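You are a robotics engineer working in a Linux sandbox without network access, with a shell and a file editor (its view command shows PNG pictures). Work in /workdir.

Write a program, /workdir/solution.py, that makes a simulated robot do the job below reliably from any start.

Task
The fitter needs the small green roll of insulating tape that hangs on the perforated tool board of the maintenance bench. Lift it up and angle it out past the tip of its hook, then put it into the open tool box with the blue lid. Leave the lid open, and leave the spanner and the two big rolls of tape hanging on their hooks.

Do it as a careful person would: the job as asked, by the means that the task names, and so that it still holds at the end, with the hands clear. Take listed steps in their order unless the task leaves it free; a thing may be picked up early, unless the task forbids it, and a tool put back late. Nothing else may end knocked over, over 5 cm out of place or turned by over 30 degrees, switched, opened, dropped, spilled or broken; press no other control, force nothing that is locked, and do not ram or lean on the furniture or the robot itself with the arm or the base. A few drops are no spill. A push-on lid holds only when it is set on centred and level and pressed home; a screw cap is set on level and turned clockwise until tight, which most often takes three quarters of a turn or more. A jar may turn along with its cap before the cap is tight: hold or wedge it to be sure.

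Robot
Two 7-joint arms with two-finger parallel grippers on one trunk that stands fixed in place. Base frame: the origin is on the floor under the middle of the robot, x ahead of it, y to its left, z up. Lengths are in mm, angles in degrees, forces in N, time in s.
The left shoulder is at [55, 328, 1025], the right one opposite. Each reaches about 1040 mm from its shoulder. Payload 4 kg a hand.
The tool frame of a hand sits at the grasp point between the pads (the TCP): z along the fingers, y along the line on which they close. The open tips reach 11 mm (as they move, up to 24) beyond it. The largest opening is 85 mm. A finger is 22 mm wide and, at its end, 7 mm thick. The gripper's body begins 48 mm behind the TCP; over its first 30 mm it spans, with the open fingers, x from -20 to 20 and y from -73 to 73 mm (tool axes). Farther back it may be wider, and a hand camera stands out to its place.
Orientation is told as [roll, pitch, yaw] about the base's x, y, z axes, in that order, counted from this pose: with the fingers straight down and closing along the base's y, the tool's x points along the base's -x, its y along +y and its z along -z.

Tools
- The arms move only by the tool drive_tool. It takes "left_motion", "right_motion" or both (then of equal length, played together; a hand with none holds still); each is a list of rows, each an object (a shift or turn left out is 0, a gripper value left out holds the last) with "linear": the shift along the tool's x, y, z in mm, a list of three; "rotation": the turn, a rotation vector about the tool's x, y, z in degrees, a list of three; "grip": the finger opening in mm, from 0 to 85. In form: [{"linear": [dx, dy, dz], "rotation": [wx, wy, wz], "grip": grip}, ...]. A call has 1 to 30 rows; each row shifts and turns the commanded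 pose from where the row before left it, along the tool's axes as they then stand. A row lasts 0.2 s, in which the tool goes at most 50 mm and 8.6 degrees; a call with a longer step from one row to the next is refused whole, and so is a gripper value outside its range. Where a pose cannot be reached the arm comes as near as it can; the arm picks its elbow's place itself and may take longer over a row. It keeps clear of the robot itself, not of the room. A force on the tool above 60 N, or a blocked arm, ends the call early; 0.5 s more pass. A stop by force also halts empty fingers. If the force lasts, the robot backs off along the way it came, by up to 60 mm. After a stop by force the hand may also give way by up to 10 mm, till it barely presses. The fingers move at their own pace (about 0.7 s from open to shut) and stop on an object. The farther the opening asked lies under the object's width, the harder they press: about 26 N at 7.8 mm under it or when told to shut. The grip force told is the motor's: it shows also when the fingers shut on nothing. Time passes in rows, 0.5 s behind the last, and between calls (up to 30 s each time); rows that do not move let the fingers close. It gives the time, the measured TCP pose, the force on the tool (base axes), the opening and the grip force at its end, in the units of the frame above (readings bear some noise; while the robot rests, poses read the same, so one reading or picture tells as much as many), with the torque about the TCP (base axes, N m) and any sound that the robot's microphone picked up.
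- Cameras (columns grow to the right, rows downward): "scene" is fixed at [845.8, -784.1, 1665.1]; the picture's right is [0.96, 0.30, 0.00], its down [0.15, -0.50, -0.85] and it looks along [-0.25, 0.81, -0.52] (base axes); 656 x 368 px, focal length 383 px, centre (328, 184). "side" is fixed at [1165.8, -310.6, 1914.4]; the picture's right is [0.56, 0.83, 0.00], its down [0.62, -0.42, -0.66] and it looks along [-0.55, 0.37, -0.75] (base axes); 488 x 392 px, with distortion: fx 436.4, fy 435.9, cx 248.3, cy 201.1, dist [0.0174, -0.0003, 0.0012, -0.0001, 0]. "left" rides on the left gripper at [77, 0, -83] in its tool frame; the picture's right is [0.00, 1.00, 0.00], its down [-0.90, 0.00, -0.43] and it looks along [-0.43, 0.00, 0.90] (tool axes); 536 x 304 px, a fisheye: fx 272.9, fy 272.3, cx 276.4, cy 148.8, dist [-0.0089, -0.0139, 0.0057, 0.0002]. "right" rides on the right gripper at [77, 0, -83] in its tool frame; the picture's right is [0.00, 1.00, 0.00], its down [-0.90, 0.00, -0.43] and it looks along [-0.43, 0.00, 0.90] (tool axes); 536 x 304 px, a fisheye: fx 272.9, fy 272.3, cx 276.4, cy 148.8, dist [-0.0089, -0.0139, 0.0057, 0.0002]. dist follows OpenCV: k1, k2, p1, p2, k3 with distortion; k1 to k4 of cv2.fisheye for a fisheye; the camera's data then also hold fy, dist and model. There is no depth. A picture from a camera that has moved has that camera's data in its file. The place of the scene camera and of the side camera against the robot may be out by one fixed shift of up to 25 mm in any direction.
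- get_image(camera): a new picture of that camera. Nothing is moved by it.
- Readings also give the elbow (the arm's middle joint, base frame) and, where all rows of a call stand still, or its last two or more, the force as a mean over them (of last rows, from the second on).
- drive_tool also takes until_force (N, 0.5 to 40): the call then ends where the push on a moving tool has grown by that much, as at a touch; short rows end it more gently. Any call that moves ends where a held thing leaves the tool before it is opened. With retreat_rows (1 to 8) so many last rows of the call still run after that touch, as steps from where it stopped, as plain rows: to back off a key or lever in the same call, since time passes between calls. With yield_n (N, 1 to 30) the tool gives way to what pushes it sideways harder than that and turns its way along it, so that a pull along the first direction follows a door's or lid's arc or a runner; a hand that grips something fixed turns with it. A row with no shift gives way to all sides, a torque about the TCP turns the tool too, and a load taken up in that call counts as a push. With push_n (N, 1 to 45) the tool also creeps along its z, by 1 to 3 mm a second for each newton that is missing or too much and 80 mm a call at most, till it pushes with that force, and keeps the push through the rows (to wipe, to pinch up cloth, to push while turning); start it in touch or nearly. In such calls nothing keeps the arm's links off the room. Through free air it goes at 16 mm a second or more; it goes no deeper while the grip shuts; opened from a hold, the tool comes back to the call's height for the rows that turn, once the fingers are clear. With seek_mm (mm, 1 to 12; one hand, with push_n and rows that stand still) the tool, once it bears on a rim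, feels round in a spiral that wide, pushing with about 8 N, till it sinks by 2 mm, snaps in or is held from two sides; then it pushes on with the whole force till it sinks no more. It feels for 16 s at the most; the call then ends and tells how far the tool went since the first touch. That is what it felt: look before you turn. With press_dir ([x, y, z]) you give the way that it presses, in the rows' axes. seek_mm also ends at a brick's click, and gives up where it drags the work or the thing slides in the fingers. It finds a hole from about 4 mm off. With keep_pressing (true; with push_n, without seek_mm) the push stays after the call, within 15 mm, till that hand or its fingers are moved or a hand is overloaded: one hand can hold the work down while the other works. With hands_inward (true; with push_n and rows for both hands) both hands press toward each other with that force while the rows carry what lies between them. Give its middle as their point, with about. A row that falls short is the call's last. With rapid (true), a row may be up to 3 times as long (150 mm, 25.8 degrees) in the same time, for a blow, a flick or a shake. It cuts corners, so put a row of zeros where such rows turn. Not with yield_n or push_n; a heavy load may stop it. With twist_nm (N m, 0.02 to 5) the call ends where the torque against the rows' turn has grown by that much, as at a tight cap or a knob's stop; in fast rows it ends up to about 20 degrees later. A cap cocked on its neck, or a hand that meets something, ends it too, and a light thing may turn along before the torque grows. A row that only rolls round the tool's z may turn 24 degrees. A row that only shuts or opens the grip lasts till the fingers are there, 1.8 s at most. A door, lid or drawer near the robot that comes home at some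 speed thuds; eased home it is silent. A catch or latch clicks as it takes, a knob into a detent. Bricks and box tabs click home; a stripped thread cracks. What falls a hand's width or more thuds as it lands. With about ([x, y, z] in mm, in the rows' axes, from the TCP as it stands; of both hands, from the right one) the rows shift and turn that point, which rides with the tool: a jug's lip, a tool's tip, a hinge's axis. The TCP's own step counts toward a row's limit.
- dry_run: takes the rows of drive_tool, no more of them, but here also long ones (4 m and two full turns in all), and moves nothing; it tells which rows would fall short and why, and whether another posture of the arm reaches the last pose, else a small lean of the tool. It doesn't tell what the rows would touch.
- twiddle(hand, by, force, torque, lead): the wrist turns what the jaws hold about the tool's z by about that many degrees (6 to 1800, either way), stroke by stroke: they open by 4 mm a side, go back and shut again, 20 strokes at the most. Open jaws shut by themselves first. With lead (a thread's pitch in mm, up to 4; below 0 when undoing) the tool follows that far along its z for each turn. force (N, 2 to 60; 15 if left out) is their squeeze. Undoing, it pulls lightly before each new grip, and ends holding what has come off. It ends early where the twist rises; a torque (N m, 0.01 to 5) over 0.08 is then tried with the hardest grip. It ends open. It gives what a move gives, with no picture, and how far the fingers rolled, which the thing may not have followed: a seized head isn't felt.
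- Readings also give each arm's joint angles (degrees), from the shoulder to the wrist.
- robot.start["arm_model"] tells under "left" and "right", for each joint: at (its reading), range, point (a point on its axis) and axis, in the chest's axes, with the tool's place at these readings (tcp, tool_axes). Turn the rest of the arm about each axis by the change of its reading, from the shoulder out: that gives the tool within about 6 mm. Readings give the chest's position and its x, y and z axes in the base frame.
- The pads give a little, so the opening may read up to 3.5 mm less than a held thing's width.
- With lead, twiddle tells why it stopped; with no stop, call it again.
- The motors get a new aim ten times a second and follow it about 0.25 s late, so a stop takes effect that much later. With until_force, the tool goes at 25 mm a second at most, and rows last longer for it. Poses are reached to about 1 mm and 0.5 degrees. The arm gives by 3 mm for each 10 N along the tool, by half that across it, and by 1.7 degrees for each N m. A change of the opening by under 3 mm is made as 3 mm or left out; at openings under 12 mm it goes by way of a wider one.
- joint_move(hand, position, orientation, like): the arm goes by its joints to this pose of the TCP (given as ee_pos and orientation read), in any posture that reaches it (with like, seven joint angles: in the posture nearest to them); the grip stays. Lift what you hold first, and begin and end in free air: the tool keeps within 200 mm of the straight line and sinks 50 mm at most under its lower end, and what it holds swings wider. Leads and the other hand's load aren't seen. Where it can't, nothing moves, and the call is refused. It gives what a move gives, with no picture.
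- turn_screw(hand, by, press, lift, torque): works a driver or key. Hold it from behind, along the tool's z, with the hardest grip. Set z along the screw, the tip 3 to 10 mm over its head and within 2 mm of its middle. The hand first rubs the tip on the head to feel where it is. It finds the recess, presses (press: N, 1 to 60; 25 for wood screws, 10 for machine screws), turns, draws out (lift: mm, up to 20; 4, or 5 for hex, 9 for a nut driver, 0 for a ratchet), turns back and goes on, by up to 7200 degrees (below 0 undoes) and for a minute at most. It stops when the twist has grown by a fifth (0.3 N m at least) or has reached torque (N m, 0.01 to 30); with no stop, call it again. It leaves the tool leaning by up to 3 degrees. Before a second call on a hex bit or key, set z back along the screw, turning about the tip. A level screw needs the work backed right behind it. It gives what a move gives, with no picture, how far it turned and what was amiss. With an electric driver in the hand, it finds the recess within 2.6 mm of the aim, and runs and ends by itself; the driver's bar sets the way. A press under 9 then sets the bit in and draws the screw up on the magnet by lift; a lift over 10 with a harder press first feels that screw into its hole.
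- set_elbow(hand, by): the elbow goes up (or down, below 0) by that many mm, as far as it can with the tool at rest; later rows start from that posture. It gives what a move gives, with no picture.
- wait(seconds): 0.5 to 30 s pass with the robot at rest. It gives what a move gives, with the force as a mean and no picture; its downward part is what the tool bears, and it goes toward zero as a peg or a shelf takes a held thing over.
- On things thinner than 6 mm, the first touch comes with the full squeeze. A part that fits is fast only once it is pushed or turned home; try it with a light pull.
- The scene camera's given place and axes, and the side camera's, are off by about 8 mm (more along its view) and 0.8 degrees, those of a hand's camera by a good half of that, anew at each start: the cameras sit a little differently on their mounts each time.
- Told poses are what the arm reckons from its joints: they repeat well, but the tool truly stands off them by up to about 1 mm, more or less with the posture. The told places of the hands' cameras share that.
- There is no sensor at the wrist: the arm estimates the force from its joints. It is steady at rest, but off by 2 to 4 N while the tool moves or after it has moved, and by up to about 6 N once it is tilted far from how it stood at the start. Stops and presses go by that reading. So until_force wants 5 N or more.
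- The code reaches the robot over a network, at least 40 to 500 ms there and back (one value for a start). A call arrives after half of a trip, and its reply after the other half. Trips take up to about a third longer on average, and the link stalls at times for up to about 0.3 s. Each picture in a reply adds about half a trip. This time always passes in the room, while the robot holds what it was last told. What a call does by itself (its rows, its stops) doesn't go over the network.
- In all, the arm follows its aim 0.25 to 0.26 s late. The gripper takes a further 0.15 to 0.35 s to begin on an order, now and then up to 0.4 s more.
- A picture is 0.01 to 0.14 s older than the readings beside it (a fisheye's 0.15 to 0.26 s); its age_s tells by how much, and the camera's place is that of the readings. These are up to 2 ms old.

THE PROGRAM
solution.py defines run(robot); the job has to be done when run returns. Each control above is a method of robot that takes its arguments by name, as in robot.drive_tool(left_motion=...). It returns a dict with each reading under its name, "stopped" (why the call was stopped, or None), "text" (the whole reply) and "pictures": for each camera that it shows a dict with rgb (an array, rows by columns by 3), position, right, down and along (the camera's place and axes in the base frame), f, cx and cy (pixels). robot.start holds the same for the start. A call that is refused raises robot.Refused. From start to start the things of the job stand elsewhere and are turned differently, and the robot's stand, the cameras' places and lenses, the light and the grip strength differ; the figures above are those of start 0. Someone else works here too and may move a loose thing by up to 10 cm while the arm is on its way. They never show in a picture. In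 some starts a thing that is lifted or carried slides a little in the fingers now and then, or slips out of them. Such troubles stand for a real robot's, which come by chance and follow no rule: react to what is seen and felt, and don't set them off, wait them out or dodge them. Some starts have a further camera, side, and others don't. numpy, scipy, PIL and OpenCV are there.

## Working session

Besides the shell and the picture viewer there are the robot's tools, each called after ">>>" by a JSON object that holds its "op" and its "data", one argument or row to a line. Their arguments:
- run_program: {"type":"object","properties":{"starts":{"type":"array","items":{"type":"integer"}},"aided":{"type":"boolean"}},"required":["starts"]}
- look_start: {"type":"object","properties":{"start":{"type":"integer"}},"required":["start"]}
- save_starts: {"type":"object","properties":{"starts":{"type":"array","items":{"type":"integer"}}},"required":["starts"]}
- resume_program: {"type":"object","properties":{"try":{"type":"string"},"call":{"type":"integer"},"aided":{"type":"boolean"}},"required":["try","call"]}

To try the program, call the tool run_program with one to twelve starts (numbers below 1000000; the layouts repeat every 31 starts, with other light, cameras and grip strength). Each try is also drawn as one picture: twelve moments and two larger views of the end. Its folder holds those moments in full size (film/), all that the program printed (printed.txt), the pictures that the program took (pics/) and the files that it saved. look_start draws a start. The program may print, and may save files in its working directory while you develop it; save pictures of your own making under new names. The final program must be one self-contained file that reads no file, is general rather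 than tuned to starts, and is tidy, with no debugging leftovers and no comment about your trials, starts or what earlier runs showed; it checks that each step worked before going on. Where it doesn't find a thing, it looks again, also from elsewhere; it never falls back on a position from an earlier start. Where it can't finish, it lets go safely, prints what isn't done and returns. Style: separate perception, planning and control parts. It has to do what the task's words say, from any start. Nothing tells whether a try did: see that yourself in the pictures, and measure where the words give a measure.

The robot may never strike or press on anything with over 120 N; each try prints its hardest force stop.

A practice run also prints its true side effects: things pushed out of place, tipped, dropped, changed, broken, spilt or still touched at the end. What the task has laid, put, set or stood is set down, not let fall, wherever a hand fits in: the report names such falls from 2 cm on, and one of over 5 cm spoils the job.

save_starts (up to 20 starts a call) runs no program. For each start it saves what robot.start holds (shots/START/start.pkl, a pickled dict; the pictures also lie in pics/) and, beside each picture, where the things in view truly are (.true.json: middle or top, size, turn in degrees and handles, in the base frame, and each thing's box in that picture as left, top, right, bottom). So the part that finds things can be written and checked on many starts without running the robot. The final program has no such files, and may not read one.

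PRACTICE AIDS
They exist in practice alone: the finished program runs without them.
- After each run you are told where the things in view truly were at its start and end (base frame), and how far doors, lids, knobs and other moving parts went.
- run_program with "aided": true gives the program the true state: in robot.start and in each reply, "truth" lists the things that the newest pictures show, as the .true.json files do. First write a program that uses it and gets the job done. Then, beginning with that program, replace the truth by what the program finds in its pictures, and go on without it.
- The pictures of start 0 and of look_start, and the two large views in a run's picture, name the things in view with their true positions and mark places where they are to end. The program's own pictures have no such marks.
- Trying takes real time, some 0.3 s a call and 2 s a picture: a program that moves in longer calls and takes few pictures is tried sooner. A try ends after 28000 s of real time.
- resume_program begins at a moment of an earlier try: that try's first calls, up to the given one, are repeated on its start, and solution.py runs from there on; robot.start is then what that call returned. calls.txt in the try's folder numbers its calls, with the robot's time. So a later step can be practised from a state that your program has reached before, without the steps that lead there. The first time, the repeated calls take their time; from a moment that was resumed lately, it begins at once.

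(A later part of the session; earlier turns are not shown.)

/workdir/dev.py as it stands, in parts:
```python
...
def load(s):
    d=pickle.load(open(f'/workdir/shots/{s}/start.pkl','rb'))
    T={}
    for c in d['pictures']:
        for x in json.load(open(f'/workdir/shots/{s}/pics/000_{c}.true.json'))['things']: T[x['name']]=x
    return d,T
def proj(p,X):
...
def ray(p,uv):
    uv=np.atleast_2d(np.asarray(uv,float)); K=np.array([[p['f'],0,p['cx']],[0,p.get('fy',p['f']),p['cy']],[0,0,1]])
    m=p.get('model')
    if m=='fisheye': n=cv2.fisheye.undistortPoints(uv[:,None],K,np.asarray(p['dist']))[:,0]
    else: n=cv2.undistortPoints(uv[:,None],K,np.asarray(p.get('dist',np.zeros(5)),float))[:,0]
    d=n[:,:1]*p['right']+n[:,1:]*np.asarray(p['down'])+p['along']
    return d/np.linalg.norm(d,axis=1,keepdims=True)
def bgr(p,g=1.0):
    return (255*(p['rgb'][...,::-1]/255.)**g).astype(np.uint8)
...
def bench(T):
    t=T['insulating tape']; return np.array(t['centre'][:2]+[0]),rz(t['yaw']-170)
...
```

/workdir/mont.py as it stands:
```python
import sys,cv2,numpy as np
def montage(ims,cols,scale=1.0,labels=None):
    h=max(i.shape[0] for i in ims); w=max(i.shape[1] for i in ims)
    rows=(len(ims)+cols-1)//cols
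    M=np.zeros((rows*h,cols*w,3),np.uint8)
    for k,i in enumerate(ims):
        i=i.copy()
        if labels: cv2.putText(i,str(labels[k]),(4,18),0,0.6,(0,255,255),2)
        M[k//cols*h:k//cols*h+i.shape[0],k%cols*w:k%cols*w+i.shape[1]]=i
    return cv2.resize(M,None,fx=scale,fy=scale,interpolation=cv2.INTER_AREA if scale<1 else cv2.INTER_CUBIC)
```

View /workdir/view/m.png

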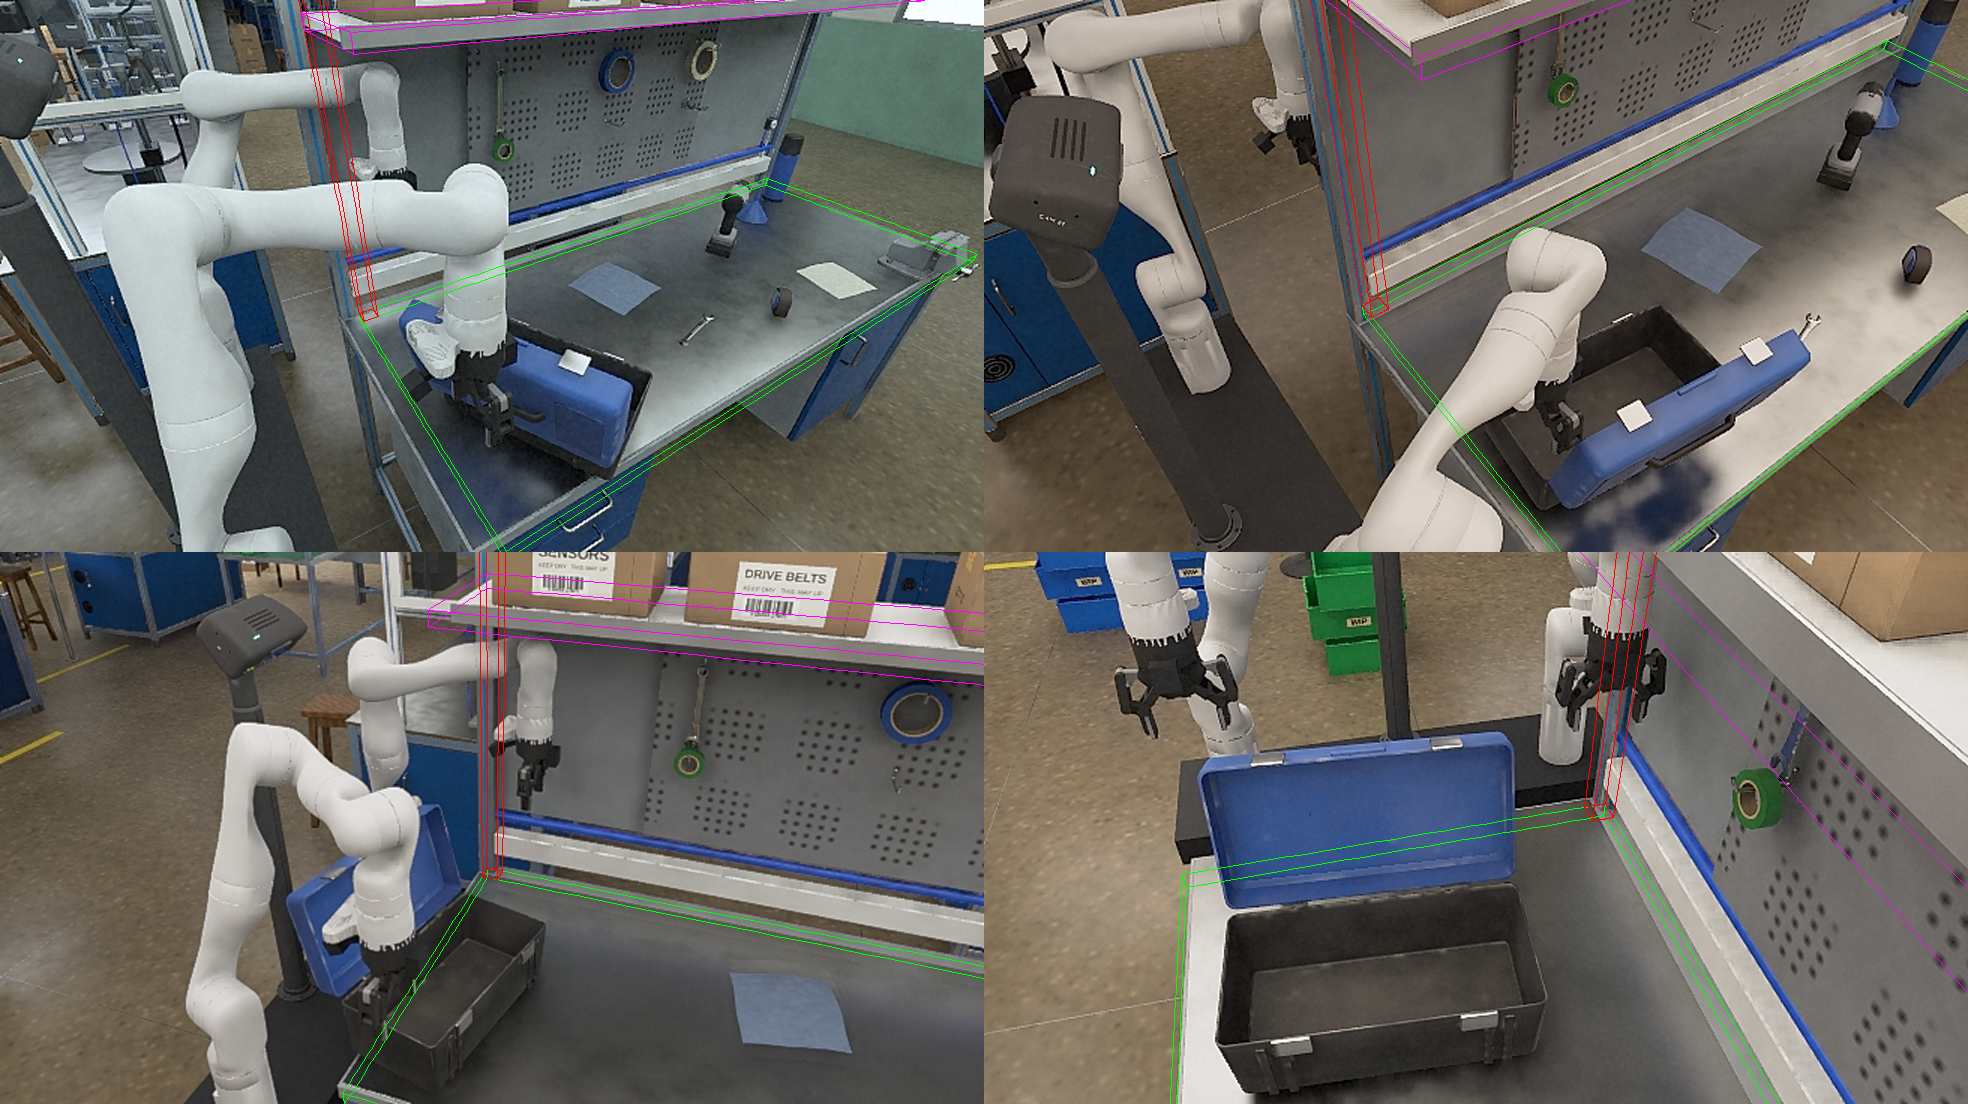

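```bash
cd /workdir; cat >> dev.py <<'E'
def tri(O,D):
    A=np.zeros((3,3));b=np.zeros(3)
    for o,d in zip(O,D):
        M=np.eye(3)-np.outer(d,d);A+=M;b+=M@o
    X=np.linalg.solve(A,b)
    return X,[np.linalg.norm(np.cross(X-o,d)) for o,d in zip(O,D)]
E
python3 -c "
from dev import *
np.set_printoptions(precision=0,suppress=True)
pts={'shelf_bot':[(3,349,47),(25,1413-984,58),(17,453,625-552)],'shelf_top':[(3,347,31),(25,1412-984,43),(17,452,610-552)],'bl':[(3,343,320),(25,1349-984,320),(17,480,872-552)],'fl':[(17,340,1083-552),(21,1178-984,862-552),(3,497,548)]}
for k,v in pts.items():
    O=[];D=[]
    for s,u,w in v:
        d,T=load(s);p=d['pictures']['scene'];o,R=bench(T)
        O.append((p['position']-o)@R);D.append(ray(p,[u/1.5,w/1.5])[0]@R)
    print(k,*tri(O,D))
ims=[]
for s,c in [(31,'scene'),(21,'scene'),(35,'scene'),(24,'scene'),(20,'scene'),(28,'scene'),(1,'scene'),(22,'scene')]:
    d,T=load(s);p=d['pictures'][c];u,v=proj(p,T['insulating tape']['centre'])[0].astype(int)
    im=np.pad(bgr(p,.6),((50,50),(50,50),(0,0)))[v:v+90,u+10:u+90]
    ims.append(cv2.resize(im,None,fx=6,fy=6,interpolation=cv2.INTER_CUBIC))
cv2.imwrite('view/m.png',montage(ims,4))
"
```

```text
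shelf_bot [-420. -171. 1514.] [np.float64(9.296450326535917), np.float64(4.428996915146133), np.float64(5.901976446261679)]
shelf_top [-421. -173. 1539.] [np.float64(8.111196522250975), np.float64(4.842611940999735), np.float64(4.254377771379996)]
bl [-472.   87.  789.] [np.float64(12.152625636502064), np.float64(10.077596493045442), np.float64(6.061690330011113)]
fl [-450. -677.  837.] [np.float64(5.302907686967415), np.float64(3.9143587246817595), np.float64(4.635546147371854)]
```

View /workdir/view/m.png

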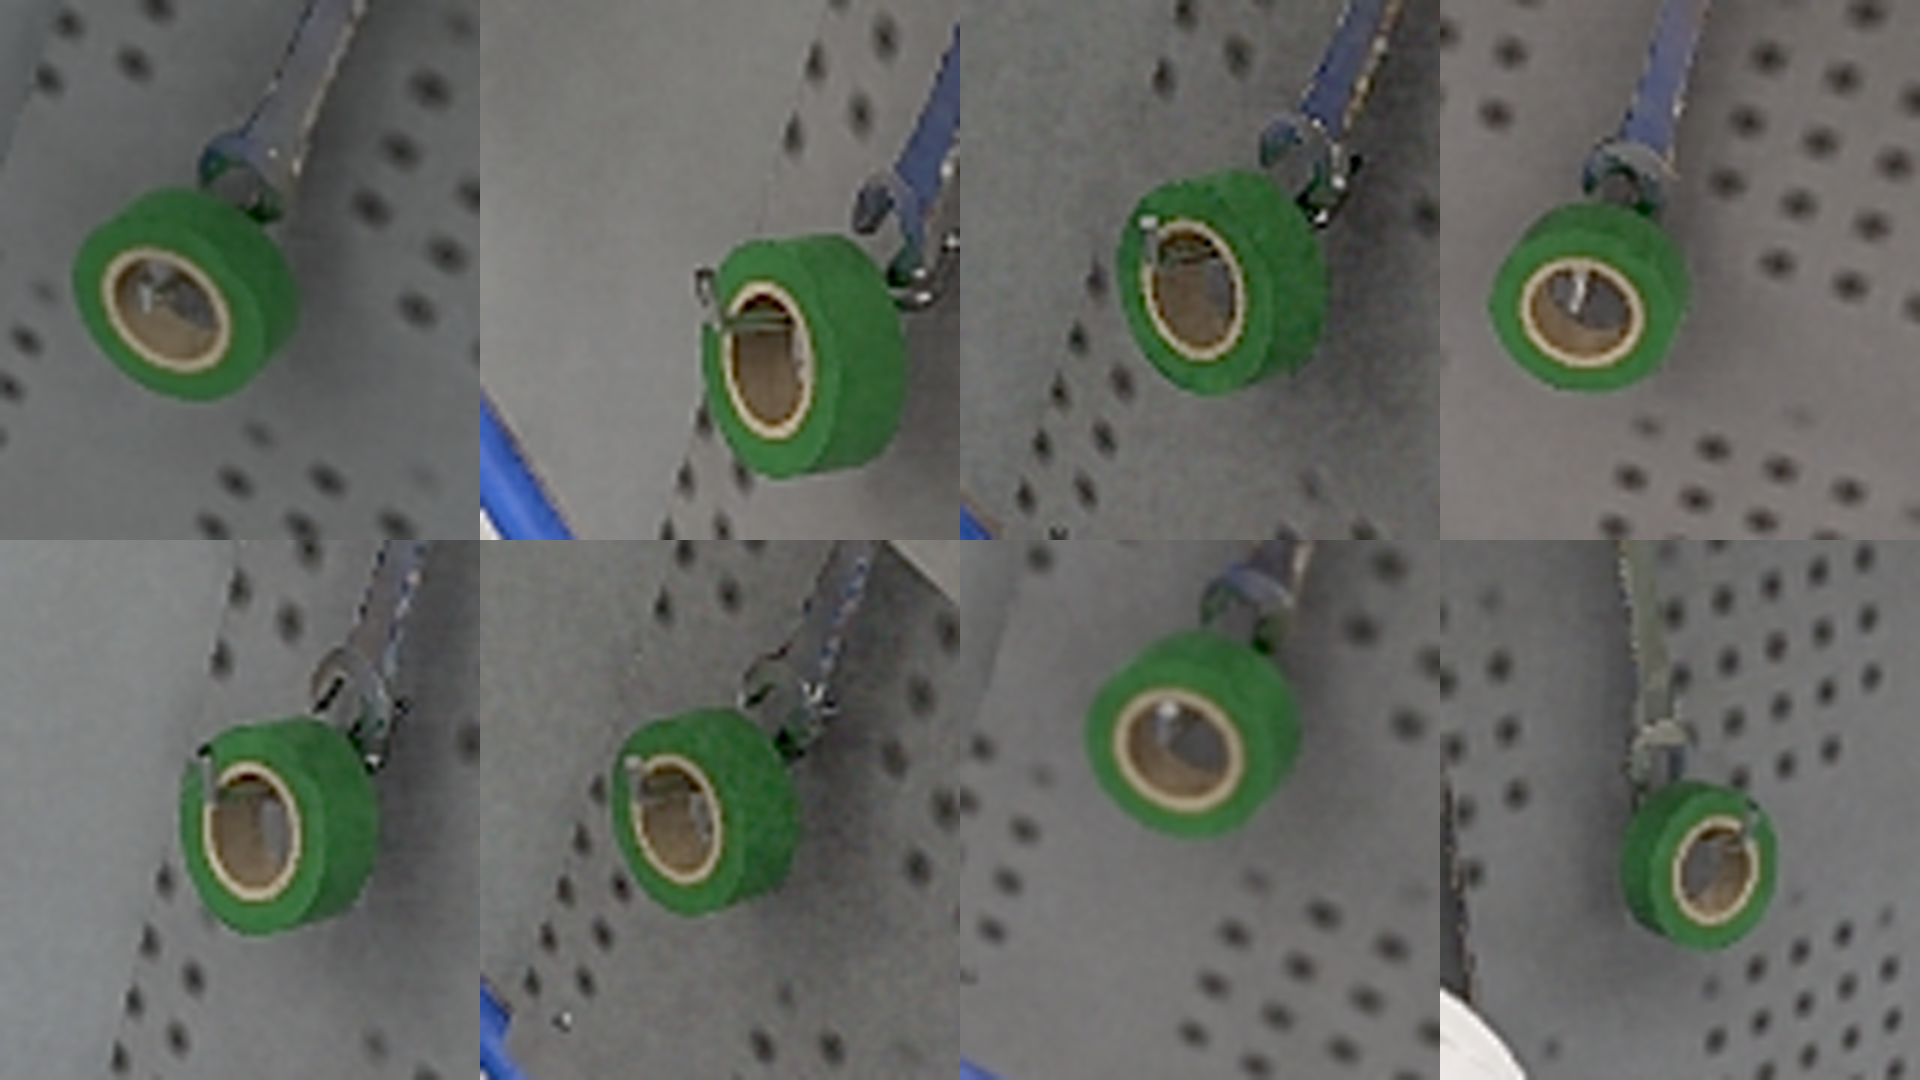

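```bash
cd /workdir; cat > kin.py <<'E'
import numpy as np, cv2
from scipy.spatial.transform import Rotation
FINGERS_DOWN = np.diag([-1.0, 1.0, -1.0])
def unit(v):
    v=np.asarray(v,float); return v/np.linalg.norm(v,axis=-1,keepdims=True)
def rpy_to_axes(rpy): return Rotation.from_euler('xyz',rpy,degrees=True).as_matrix()@FINGERS_DOWN
def axes_to_rpy(R): return Rotation.from_matrix(R@FINGERS_DOWN).as_euler('xyz',degrees=True)
class Arm:
    def __init__(s,start,hand):
        m=start['arm_model'][hand]; C=np.array(start['chest axes']).T; c=np.array(start['chest position'])
        s.q0=np.array(m['at']); s.lo,s.hi=np.array(m['range']).T
        s.pts=np.array(m['point'])@C.T+c; s.ax=unit(np.array(m['axis'])@C.T)
        s.tcp=C@m['tcp']+c; s.R0=Rotation.from_matrix(C@np.array(m['tool_axes']).T).as_matrix()
        s.K=np.array([np.cross(np.eye(3),a) for a in s.ax]); s.K2=s.K@s.K
    def chain(s,Q):
        a=np.radians(np.atleast_2d(Q)-s.q0); n=len(a)
        R=np.tile(np.eye(3),(n,1,1)); t=np.zeros((n,3)); Rs=[];ts=[]
        for j in range(7):
            r=np.eye(3)+np.sin(a[:,j])[:,None,None]*s.K[j]+(1-np.cos(a[:,j]))[:,None,None]*s.K2[j]
            t=t+np.einsum('nij,nj->ni',R,s.pts[j]-r@s.pts[j]); R=R@r; Rs.append(R);ts.append(t)
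        Rs=np.stack(Rs,1);ts=np.stack(ts,1)
        P=np.einsum('nkij,kj->nki',Rs,s.pts)+ts; A=np.einsum('nkij,kj->nki',Rs,s.ax)
        return P,A,R@s.tcp+t,R@s.R0
    def ik(s,p,R,Q,iters=40,margin=4):
        Q=np.atleast_2d(Q).astype(float).copy(); W=250.
        for _ in range(iters):
            P,A,t,T=s.chain(Q)
            e=np.c_[p-t,W*Rotation.from_matrix(R@T.transpose(0,2,1)).as_rotvec()]
            J=np.concatenate([np.cross(A,t[:,None]-P),W*A],2)
            lam=25+0.02*(e*e).sum(1)
            d=np.degrees(np.einsum('nij,nj->ni',J,np.linalg.solve(J.transpose(0,2,1)@J+lam[:,None,None]*np.eye(6),e[...,None])[...,0]))
            d*=np.minimum(1,25/(np.abs(d).max(1,keepdims=True)+1e-9))
            Q=np.clip(Q+d,s.lo+margin,s.hi-margin)
        return Q,np.linalg.norm(e,axis=1)
def hand_axes(z,n):
    z=unit(z); x=-unit(n-z*(z@n)); return np.c_[x,np.cross(z,x),z]
def dirv(az,el):
    az,el=np.radians([az,el]); return np.array([np.cos(az)*np.cos(el),np.sin(az)*np.cos(el),np.sin(el)])
E
cat > /tmp/t.py <<'E'
import sys; sys.path.insert(0,'/workdir')
from dev import *; from kin import *
np.set_printoptions(precision=0,suppress=True,linewidth=150)
d,T=load(2); o,Rb=bench(T); c=np.array(T['insulating tape']['centre']); n=Rb[:,1]
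a=Arm(d,'right'); rng=np.random.default_rng(0)
for th in (45,60,70):
  R=hand_axes(dirv(th,0),n)
  for back in (0,120):
    Q,e=a.ik(c-back*R[:,2],R,np.r_[[a.q0],rng.uniform(a.lo,a.hi,(200,7))],80)
    ok=e<1; Q=Q[ok]; 
    if len(Q):
        i=np.argsort(np.abs(Q-a.q0).max(1))[:2]; print(th,back,ok.sum(),Q[i],a.chain(Q[i])[0][:,3])
E
python3 /tmp/t.py
```

```text
45 0 129 [[-145.  -46. -171.   62.   41.  -25. -135.]
 [-145.  -46. -171.   62.   41.  -25. -135.]] [[ 299. -140. 1315.]
 [ 299. -140. 1315.]]
45 120 150 [[ -0.  42. -54.  89.   1. -27. -58.]
 [ -1.  43. -56.  89.  -1. -27. -54.]] [[ 340. -340. 1339.]
 [ 345. -345. 1334.]]
60 0 132 [[  5.  69. -80.  50.  29.   8. -51.]
 [  5.  75. -95.  50.  69.  14. -78.]] [[ 450. -305. 1180.]
 [ 463. -305. 1142.]]
60 120 166 [[-14.  63. -82.  77.  23.  -2. -51.]
 [-14.  63. -82.  77.  24.  -2. -52.]] [[ 418. -429. 1222.]
 [ 418. -429. 1222.]]
70 0 112 [[  8.  76. -97.  36.  27.  29. -33.]
 [  8.  76. -97.  36.  27.  29. -33.]] [[ 465. -286. 1132.]
 [ 465. -286. 1131.]]
70 120 164 [[ -11.   79. -106.   63.   46.   25.  -52.]
 [ -10.   83. -114.   63.   59.   29.  -59.]] [[ 462. -422. 1110.]
 [ 468. -413. 1084.]]
```

```bash
cd /workdir; cat > expcommon.py <<'E'
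import pickle
np.set_printoptions(precision=1,suppress=True,linewidth=170)
def pose(r,h): return np.array(r[h+'_ee_pos']),rpy_to_axes(r[h+'_orientation'])
def rows_to(p,R,p1,R1,step=40,turn=7,grip=None):
    w=Rotation.from_matrix(R.T@R1).as_rotvec(); n=max(1,int(np.ceil(max(np.linalg.norm(p1-p)/step,np.degrees(np.linalg.norm(w))/turn))))
    out=[];dR=Rotation.from_rotvec(w/n).as_matrix()
    for i in range(n):
        out.append({'linear':(R.T@(p1-p)/n).tolist(),'rotation':np.degrees(w/n).tolist()}); R=R@dR
        if grip is not None: out[-1]['grip']=grip
    return out
E
cat > exp1.py <<'E'
def run(robot):
    r=robot.start; h='right'; a=Arm(r,h); T={t['name']:t for t in r['truth']}; print(r['truth'])
    c=np.array(T['insulating tape']['centre']); n=np.array([0,1.,0]); log=[]
    def rep(r,tag):
        q=np.array(r[h+'_joint angles']); P,A,t,R=a.chain(q); p,Rr=pose(r,h)
        print(tag,r['clock'],r['stopped'],q,'fk err',t[0]-p,np.degrees(Rotation.from_matrix(R[0].T@Rr).as_rotvec()),'elbow',r[h+'_elbow'],P[0,3],'F',r[h+'_wrist_force'],list(r['pictures']))
    p,R=pose(r,h)
    rows=rows_to(p,R,p+[0,0,120],R)
    x=robot.dry_run(right_motion=rows); print(x.keys(),x['text'])
    x=robot.dry_run(right_motion=[{'linear':[-300,0,0]},{'linear':[-600,0,0]}]); print(x['text'])
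    r=robot.drive_tool(right_motion=rows); print(r['text']); rep(r,'up')
    for az,el,back,dz in [(45,0,200,40),(60,0,120,0),(70,0,70,0),(45,0,60,0),(25,0,110,0),(25,-15,110,0),(45,-25,80,0)]:
        R1=hand_axes(dirv(az,el),n); p1=c-back*R1[:,2]+[0,0,dz]
        if az==25: p1=p1+[0,-30,0]
        if back==200:
            Q,e=a.ik(p1,R1,[0,42,-54,89,1,-27,-58],80); print(Q,e)
            r=robot.joint_move(hand=h,position=p1.tolist(),orientation=axes_to_rpy(R1).tolist(),like=Q[0].tolist()); print(r['text'])
        else:
            p,R=pose(r,h); rows=rows_to(p,R,p1,R1); Q=np.array([r[h+'_joint angles']])
            for k in range(1,21): Q,e=a.ik(p+(p1-p)*k/20,R@Rotation.from_rotvec(Rotation.from_matrix(R.T@R1).as_rotvec()*k/20).as_matrix(),Q,5)
            print('pred',Q,e)
            r=robot.drive_tool(right_motion=rows)
        rep(r,(az,el,back)); print(' pose err',pose(r,h)[0]-p1)
        r=robot.get_image(camera=h); log.append(r)
    print(r['text'])
    r=robot.drive_tool(right_motion=[{'grip':62}]); rep(r,'g62'); log.append(robot.get_image(camera=h))
    r=robot.drive_tool(right_motion=[{'grip':0}]); rep(r,'g0');print(r['text']); log.append(robot.get_image(camera=h)); log.append(robot.get_image(camera='scene'))
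    pickle.dump(log,open('log.pkl','wb'))
E
cat kin.py expcommon.py exp1.py > solution.py
```

```text
(no output)
```

>>> {"op": "run_program", "data": {
  "starts": [27],
  "aided": true
}}

```text
start 27: the program crashed; ended at 10 s after 5 calls; force stops 0; side effects: none; picture: runs/003_start27/film.png
truly, at the start (base frame, mm): insulating tape middle [782.0, 220.0, 1220.0], turned 170.0 degrees; tool box middle [714.0, -170.0, 881.0], turned -178.0 degrees; tool box lid middle [719.0, -345.0, 1037.0], turned to 105.0 degrees (shut 0.0, open 105.0); spanner middle [781.0, 240.0, 1330.0], turned -104.0 degrees
truly, at the end (base frame, mm): insulating tape middle [782.0, 220.0, 1220.0], turned 170.0 degrees; tool box middle [714.0, -170.0, 881.0], turned -178.0 degrees; spanner middle [781.0, 240.0, 1330.0], turned -104.0 degrees; sealed drive belt carton middle [890.0, 155.0, 1615.0], turned 0.0 degrees
truly, parts that move: tool box lid turns from 0 (shut) to 105 (open) degrees: 105 at the start, 105 to 105 on the way, 105 at the end
rom here)
clock: 1.5
left_ee_pos: [472.0, 486.1, 1129.5]
left_orientation: [0.1, 0.0, 0.1]
left_wrist_force: [-0.1, -0.1, 0.2]
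left_wrist_torque: [0.0, 0.0, 0.03]
left_opening: 85.3
left_gripper_force: 0.1
left_joint angles: [-2.7, 18.0, 27.2, 70.9, -8.0, 92.8, -151.7]
left_elbow: [192.0, 342.0, 1423.9]
right_ee_pos: [373.6, -335.1, 1248.8]
right_orientation: [-0.1, -0.1, 0.0]
right_wrist_force: [0.1, -0.7, -0.9]
right_wrist_torque: [-0.04, 0.07, -0.2]
right_opening: 85.3
right_gripper_force: 0.0
right_joint angles: [-120.7, -18.9, -82.2, 64.7, -21.0, 116.3, -150.7]
right_elbow: [123.0, -202.0, 1420.8]
right joints allow a turn about the tool's z of: [20.0, -340.0]
chest position: [-0.0, 0.1, 1024.8]
chest axes: [[1.0, 0.0, 0.0], [0.0, 1.0, 0.0], [0.0, 0.0, 1.0]]
up 1.5 None [-120.7  -18.9  -82.2   64.7  -21.   116.3 -150.7] fk err [-0.4  0.2  0.1] [ 0.1 -0.   0. ] elbow [123.0, -202.0, 1420.8] [ 123.3 -202.  1420.8] F [0.1, -0.7, -0.9] []
[[-13.   32.3 -61.4 100.4   1.5 -26.8 -63.4]] [0.]
clock: 9.5
left_ee_pos: [472.1, 486.1, 1129.5]
left_orientation: [0.1, 0.0, 0.1]
left_wrist_force: [-0.3, 0.1, 1.7]
left_wrist_torque: [-0.01, -0.13, 0.12]
left_opening: 85.3
left_gripper_force: 0.2
left_joint angles: [-2.7, 18.0, 27.2, 70.9, -8.0, 92.9, -151.7]
left_elbow: [193.0, 341.9, 1423.9]
right_ee_pos: [640.1, 79.2, 1260.0]
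right_orientation: [-89.9, 0.2, 134.9]
right_wrist_force: [2.4, -1.1, -1.1]
right_wrist_torque: [-0.29, -0.31, 0.03]
right_opening: 85.3
right_gripper_force: 0.0
right_joint angles: [-12.4, 31.8, -60.4, 100.3, 1.8, -26.8, -64.2]
right_elbow: [270.0, -385.1, 1385.0]
chest position: [-0.0, 0.1, 1024.8]
chest axes: [[1.0, 0.0, 0.0], [0.0, 1.0, 0.0], [0.0, 0.0, 1.0]]
(45, 0, 200) 9.5 None [-12.4  31.8 -60.4 100.3   1.8 -26.8 -64.2] fk err [ 1.1 -0.6 -0.5] [ 0.  -0.1 -0.1] elbow [270.0, -385.1, 1385.0] [ 270.1 -384.9 1385.3] F [2.4, -1.1, -1.1] []
 pose err [-0.5  0.6  0. ]
Traceback (most recent call last):
  File "solution.py", line 67, in run
    p,R=pose(r,h); rows=rows_to(p,R,p1,R1); Q=np.array([r[h+'_joint angles']])
        ~~~~^^^^^
  File "solution.py", line 41, in pose
    def pose(r,h): return np.array(r[h+'_ee_pos']),rpy_to_axes(r[h+'_orientation'])
                                   ~^^^^^^^^^^^^^
KeyError: 'right_ee_pos'
```

```bash
cd /workdir; head -c 2500 runs/003_start27/printed.txt; cat runs/003_start27/calls.txt; ls -R runs/003_start27 | head -40; sed -i 's/r=robot.get_image(camera=h); log.append(r)/x=robot.get_image(camera=h); x["reading"]=r; log.append(x)/; s/^    print(r\[.text.\])$/    print(x["text"])/' exp1.py; sed -i "s/print(r\['truth'\])/pass/; s/; print(r\['text'\])//; s/;print(r\['text'\])//; /dry_run/d" exp1.py; cat kin.py expcommon.py exp1.py > solution.py
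```

```text
[{'name': 'insulating tape', 'centre': [782.0, 220.0, 1220.0], 'size': [62.0, 62.0, 19.0], 'yaw': 170.0, 'tilt': 93, 'foot_top_z': [1181.0, 1258.0]}, {'name': 'tool box', 'centre': [714.0, -170.0, 881.0], 'size': [400.0, 208.0, 123.0], 'yaw': -178.0, 'tilt': 0, 'foot_top_z': [820.0, 943.0]}, {'name': 'tool box lid', 'centre': [719.0, -345.0, 1037.0], 'handles': [[719.0, -337.0, 1149.0]], 'moves': 'turns', 'axis': [1.0, 0.03, 0.0], 'pivot': [717.0, -276.0, 944.0], 'now': 105.0, 'shut_open': [0.0, 105.0]}, {'name': 'spanner', 'centre': [781.0, 240.0, 1330.0], 'size': [174.0, 30.0, 9.0], 'yaw': -104.0, 'tilt': 92, 'foot_top_z': [1243.0, 1417.0], 'handles': [[782.0, 240.0, 1330.0]]}]
dict_keys(['stopped', 'text', 'every row is in reach', 'truth', 'pictures']) every row is in reach
right hand would fall short: row 1, 2 (row 1: joint 1, 6 at its end (1 is at the shoulder); short by 16.0 mm and 0.0 degrees; no clear posture reaches the last pose from here)
clock: 1.5
left_ee_pos: [472.0, 486.1, 1129.5]
left_orientation: [0.1, 0.0, 0.1]
left_wrist_force: [-0.1, -0.1, 0.2]
left_wrist_torque: [0.0, 0.0, 0.03]
left_opening: 85.3
left_gripper_force: 0.1
left_joint angles: [-2.7, 18.0, 27.2, 70.9, -8.0, 92.8, -151.7]
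left_elbow: [192.0, 342.0, 1423.9]
right_ee_pos: [373.6, -335.1, 1248.8]
right_orientation: [-0.1, -0.1, 0.0]
right_wrist_force: [0.1, -0.7, -0.9]
right_wrist_torque: [-0.04, 0.07, -0.2]
right_opening: 85.3
right_gripper_force: 0.0
right_joint angles: [-120.7, -18.9, -82.2, 64.7, -21.0, 116.3, -150.7]
right_elbow: [123.0, -202.0, 1420.8]
right joints allow a turn about the tool's z of: [20.0, -340.0]
chest position: [-0.0, 0.1, 1024.8]
chest axes: [[1.0, 0.0, 0.0], [0.0, 1.0, 0.0], [0.0, 0.0, 1.0]]
up 1.5 None [-120.7  -18.9  -82.2   64.7  -21.   116.3 -150.7] fk err [-0.4  0.2  0.1] [ 0.1 -0.   0. ] elbow [123.0, -202.0, 1420.8] [ 123.3 -202.  1420.8] F [0.1, -0.7, -0.9] []
[[-13.   32.3 -61.4 100.4   1.5 -26.8 -63.4]] [0.]
clock: 9.5
left_ee_pos: [472.1, 486.1, 1129.5]
left_orientation: [0.1, 0.0, 0.1]
left_wrist_force: [-0.3, 0.1, 1.7]
left_wrist_torque: [-0.01, -0.13, 0.12]
left_opening: 85.3
left_gripper_force: 0.2
left_joint angles: [-2.7, 18.0, 27.2, 70.9, -8.0, 92.9, -151.7]
left_elbow: [193.0, 341.9, 1423.9]
right_ee_pos: [640.1, 79.2, 1260.0]
right_orientation: [-89.9, 0.2, 134.9]
right_wrist_force: [2.4, -1.1, -1.1]
right_wrist_torque: [-0.29, -0.31, 0.03]
right_opening: 85.3
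right_gripper_force: 0.0
right_joint angles: [-12.4, 31.8, -60.4, 100.1 0.1 s dry_run
2 0.2 s dry_run
3 1.5 s drive_tool
4 9.5 s joint_move
5 9.7 s get_image
runs/003_start27:
calls.txt
film
film.png
pics
printed.txt
solution.py

runs/003_start27/film:
00_0s.png
01_0s.png
02_0s.png
03_10s.png
04_10s.png
05_10s.png
06_10s.png
07_10s.png
08_10s.png
09_10s.png
10_10s.png
11_10s.png

runs/003_start27/pics:
000_left.json
000_left.png
000_right.json
000_right.png
000_scene.json
000_scene.png
000_side.json
000_side.png
006_right.json
006_right.png
```

>>> {"op": "run_program", "data": {
  "starts": [27],
  "aided": true
}}

```text
start 27: the program ran to its end; ended at 24 s after 20 calls; force stops 0; side effects: none; picture: runs/004_start27/film.png
truly, at the start (base frame, mm): insulating tape middle [782.0, 220.0, 1220.0], turned 170.0 degrees; tool box middle [714.0, -170.0, 881.0], turned -178.0 degrees; tool box lid middle [719.0, -345.0, 1037.0], turned to 105.0 degrees (shut 0.0, open 105.0); spanner middle [781.0, 240.0, 1330.0], turned -104.0 degrees
truly, at the end (base frame, mm): insulating tape middle [782.0, 220.0, 1220.0], turned 170.0 degrees; tool box middle [715.0, -169.0, 882.0], turned -178.0 degrees; spanner middle [781.0, 240.0, 1330.0], turned -104.0 degrees
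truly, parts that move: tool box lid turns from 0 (shut) to 105 (open) degrees: 105 at the start, 105 to 105 on the way, 105 at the end
up 1.2 None [-120.7  -18.8  -82.4   64.6  -20.9  116.3 -150.8] fk err [-0.1  0.6 -0.2] [ 0.1 -0.   0.1] elbow [123.0, -202.0, 1420.8] [ 122.9 -202.6 1421.1] F [-1.5, -0.3, -1.5] []
[[-13.   32.3 -61.4 100.4   1.5 -26.8 -63.4]] [0.]
(45, 0, 200) 9.2 None [-12.7  32.  -60.9 100.4   1.4 -26.9 -63.5] fk err [ 0.8 -0.5 -0.1] [-0.  -0.   0.1] elbow [271.0, -386.1, 1385.0] [ 271.  -386.3 1384.6] F [2.5, -0.3, -3.7] []
 pose err [-0.3 -0.1 -0.4]
pred [[-13.7  62.7 -81.4  77.3  29.6  -2.  -58.1]] [0.]
(60, 0, 120) 10.9 None [-13.7  63.  -81.8  77.   30.   -1.3 -58.1] fk err [-0.5  0.7 -0.9] [0. 0. 0.] elbow [419.1, -428.9, 1222.1] [ 418.9 -428.6 1221.5] F [0.9, -0.8, -2.0] []
 pose err [0.1 0.2 0.6]
pred [[  -4.2   76.8 -100.2   53.9   34.6   24.2  -42.2]] [0.]
(70, 0, 70) 12.2 None [ -4.6  75.  -95.8  53.8  24.7  23.  -35.6] fk err [ 0.5 -0.2 -0.2] [0.1 0.  0. ] elbow [461.8, -374.9, 1140.1] [ 462.5 -374.7 1139.8] F [0.9, 0.6, -4.5] []
 pose err [ 0.3 -0.7  0. ]
pred [[  7.   47.8 -50.   76.2  -1.5 -21.9 -54.1]] [0.]
(45, 0, 60) 14.1 None [  7.4  47.4 -49.1  76.   -1.2 -21.6 -55.6] fk err [0.1 0.3 0.8] [-0.1 -0.  -0. ] elbow [365.0, -297.9, 1313.1] [ 364.9 -297.9 1313.2] F [2.7, -1.2, -1.5] []
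 pose err [ 0.2  0.  -0.1]
pred [[ 25.2  35.  -31.7  90.  -37.1 -46.  -42.8]] [0.]
(25, 0, 110) 15.8 None [ 34.   32.4 -16.9  90.4 -35.9 -41.5 -51.8] fk err [ 0.5 -0.5  0. ] [ 0.1 -0.1  0.1] elbow [248.8, -209.0, 1381.0] [ 248.8 -209.3 1381.1] F [1.0, -1.1, -1.4] []
 pose err [-0.3  0.9 -0.1]
pred [[ 37.3  27.7 -11.6  75.8 -92.5 -23.3  -4.7]] [0.]
(25, -15, 110) 17.7 None [ 37.7  27.8 -11.6  75.6 -92.3 -24.   -5. ] fk err [ 0.1  0.  -0. ] [0. 0. 0.] elbow [218.1, -215.0, 1397.9] [ 217.7 -214.9 1397.6] F [0.6, -1.0, -0.4] []
 pose err [-0.5  0.6  0.4]
pred [[  12.6   43.9  -54.2   49.6 -135.1  -34.6   56. ]] [0.]
(45, -25, 80) 19.8 None [  10.6   46.7  -63.6   49.4 -123.8  -38.    51.7] fk err [ 0.6 -0.8 -0.4] [-0.  -0.1  0. ] elbow [359.2, -283.0, 1318.0] [ 358.8 -283.  1317.5] F [3.1, -0.6, -1.8] []
 pose err [ 0.8 -1.1 -0.6]
taken
g62 21.5 None [  10.7   46.7  -63.6   49.4 -123.8  -38.1   51.6] fk err [ 0.4 -0.3 -0.9] [ 0.1 -0.1 -0. ] elbow [359.2, -283.0, 1318.0] [ 358.7 -282.5 1317.5] F [2.4, -0.3, -2.3] []
g0 23.5 None [  10.7   46.7  -63.6   49.4 -123.8  -38.1   51.6] fk err [ 0.5 -0.3 -1. ] [ 0.1 -0.1 -0. ] elbow [357.9, -282.8, 1318.0] [ 358.7 -282.5 1317.5] F [2.6, -0.4, -2.3] []
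```

```bash
cd /workdir; ls runs/004_start27; python3 -c "
from dev import *
L=pickle.load(open('runs/004_start27/log.pkl','rb'))
ims=[]
for x in L[:9]:
    p=x['pictures']['right']; im=bgr(p,.8); q=proj(p,[782,220,1220])[0]; cv2.circle(im,tuple(q.astype(int)),2,(0,0,255),-1); ims.append(im)
cv2.imwrite('view/m.png',montage(ims,3,1.2))
"
```

```text
calls.txt
film
film.png
log.pkl
pics
printed.txt
solution.py
```

View /workdir/view/m.png

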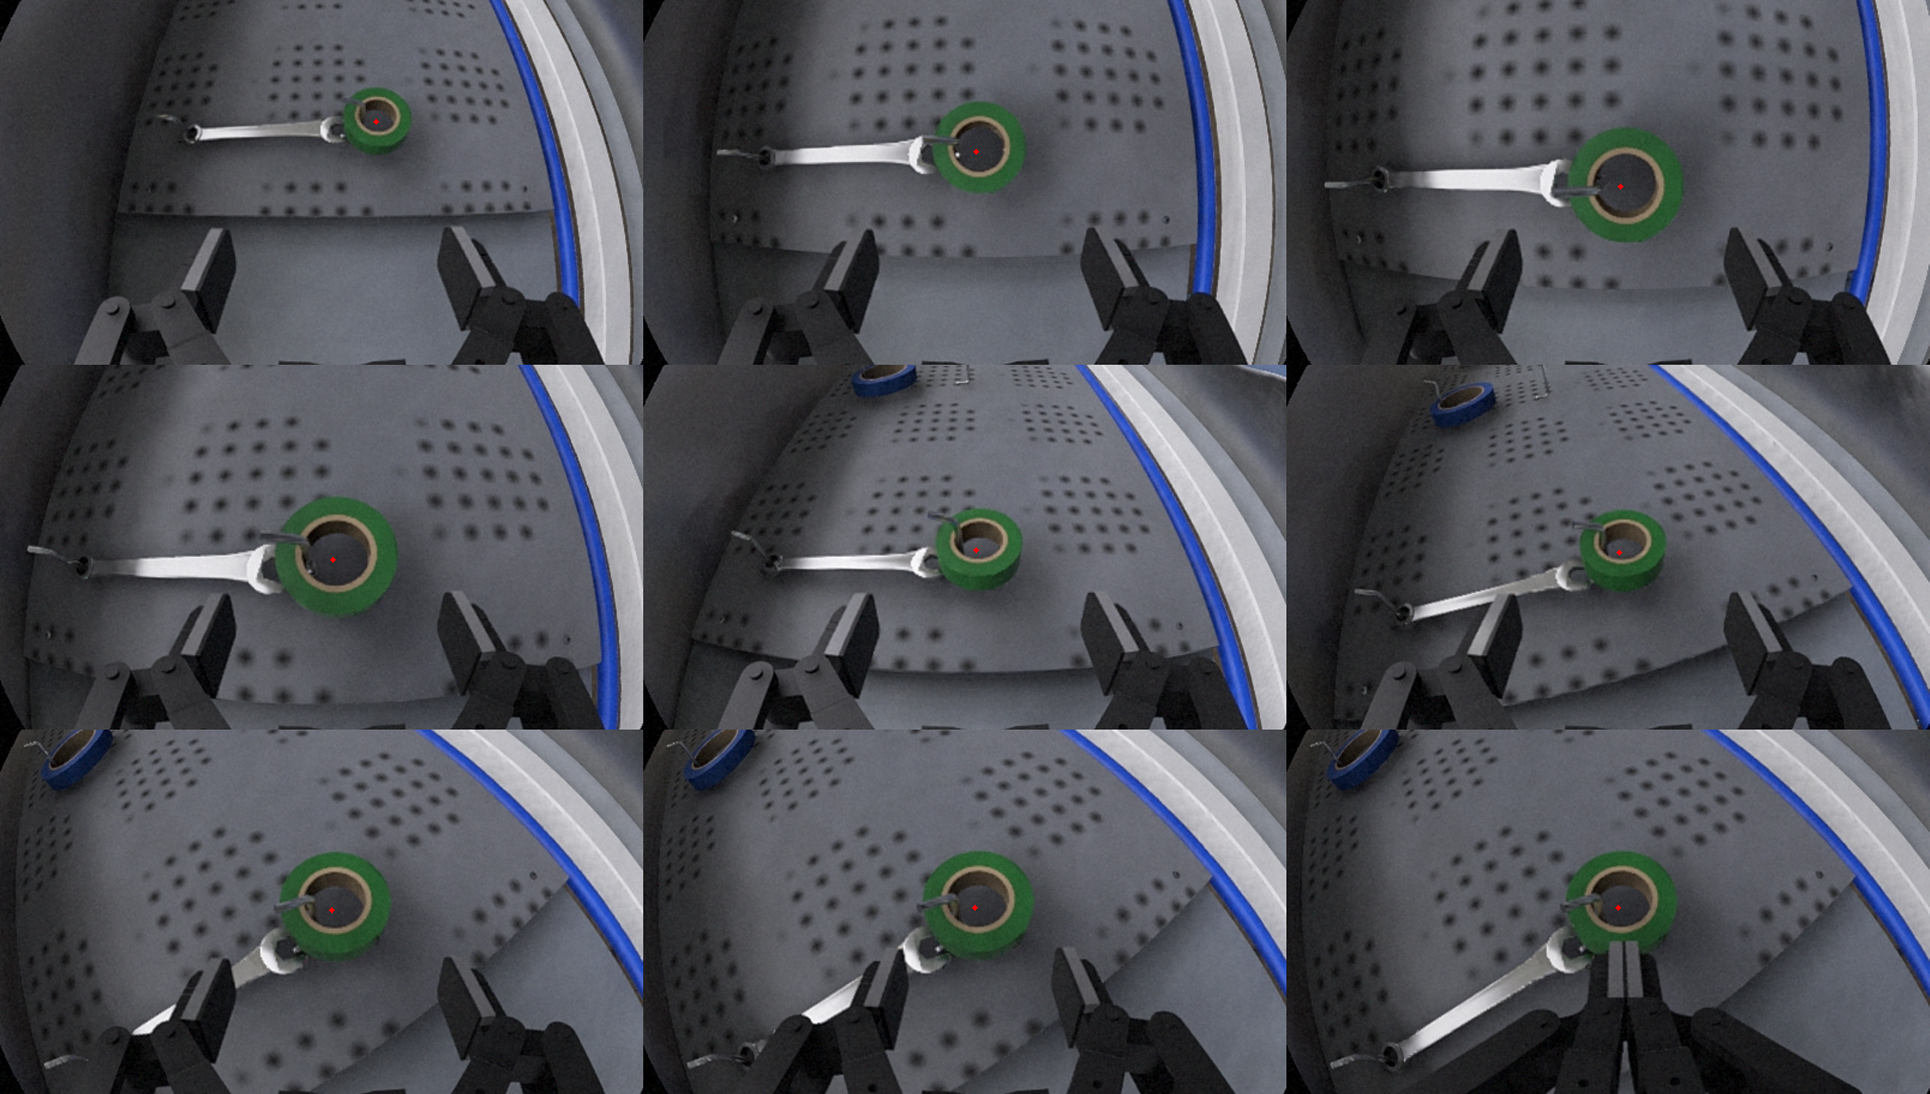

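```bash
cd /workdir; python3 -c "
from dev import *
L=pickle.load(open('runs/004_start27/log.pkl','rb'))
ims=[]
for k in (1,2,3,4,5,6):
    p=L[k]['pictures']['right']; im=bgr(p,.6); u,v=proj(p,[782,220,1220])[0].astype(int); print(k,u-75,v-55)
    im=cv2.resize(im[v-55:v+55,u-75:u+55],None,fx=5,fy=5,interpolation=cv2.INTER_CUBIC)
    ims.append(im)
cv2.imwrite('view/m.png',montage(ims,3))
"
```

```text
1 202 71
2 203 100
3 202 107
4 202 99
5 202 101
6 201 95
```

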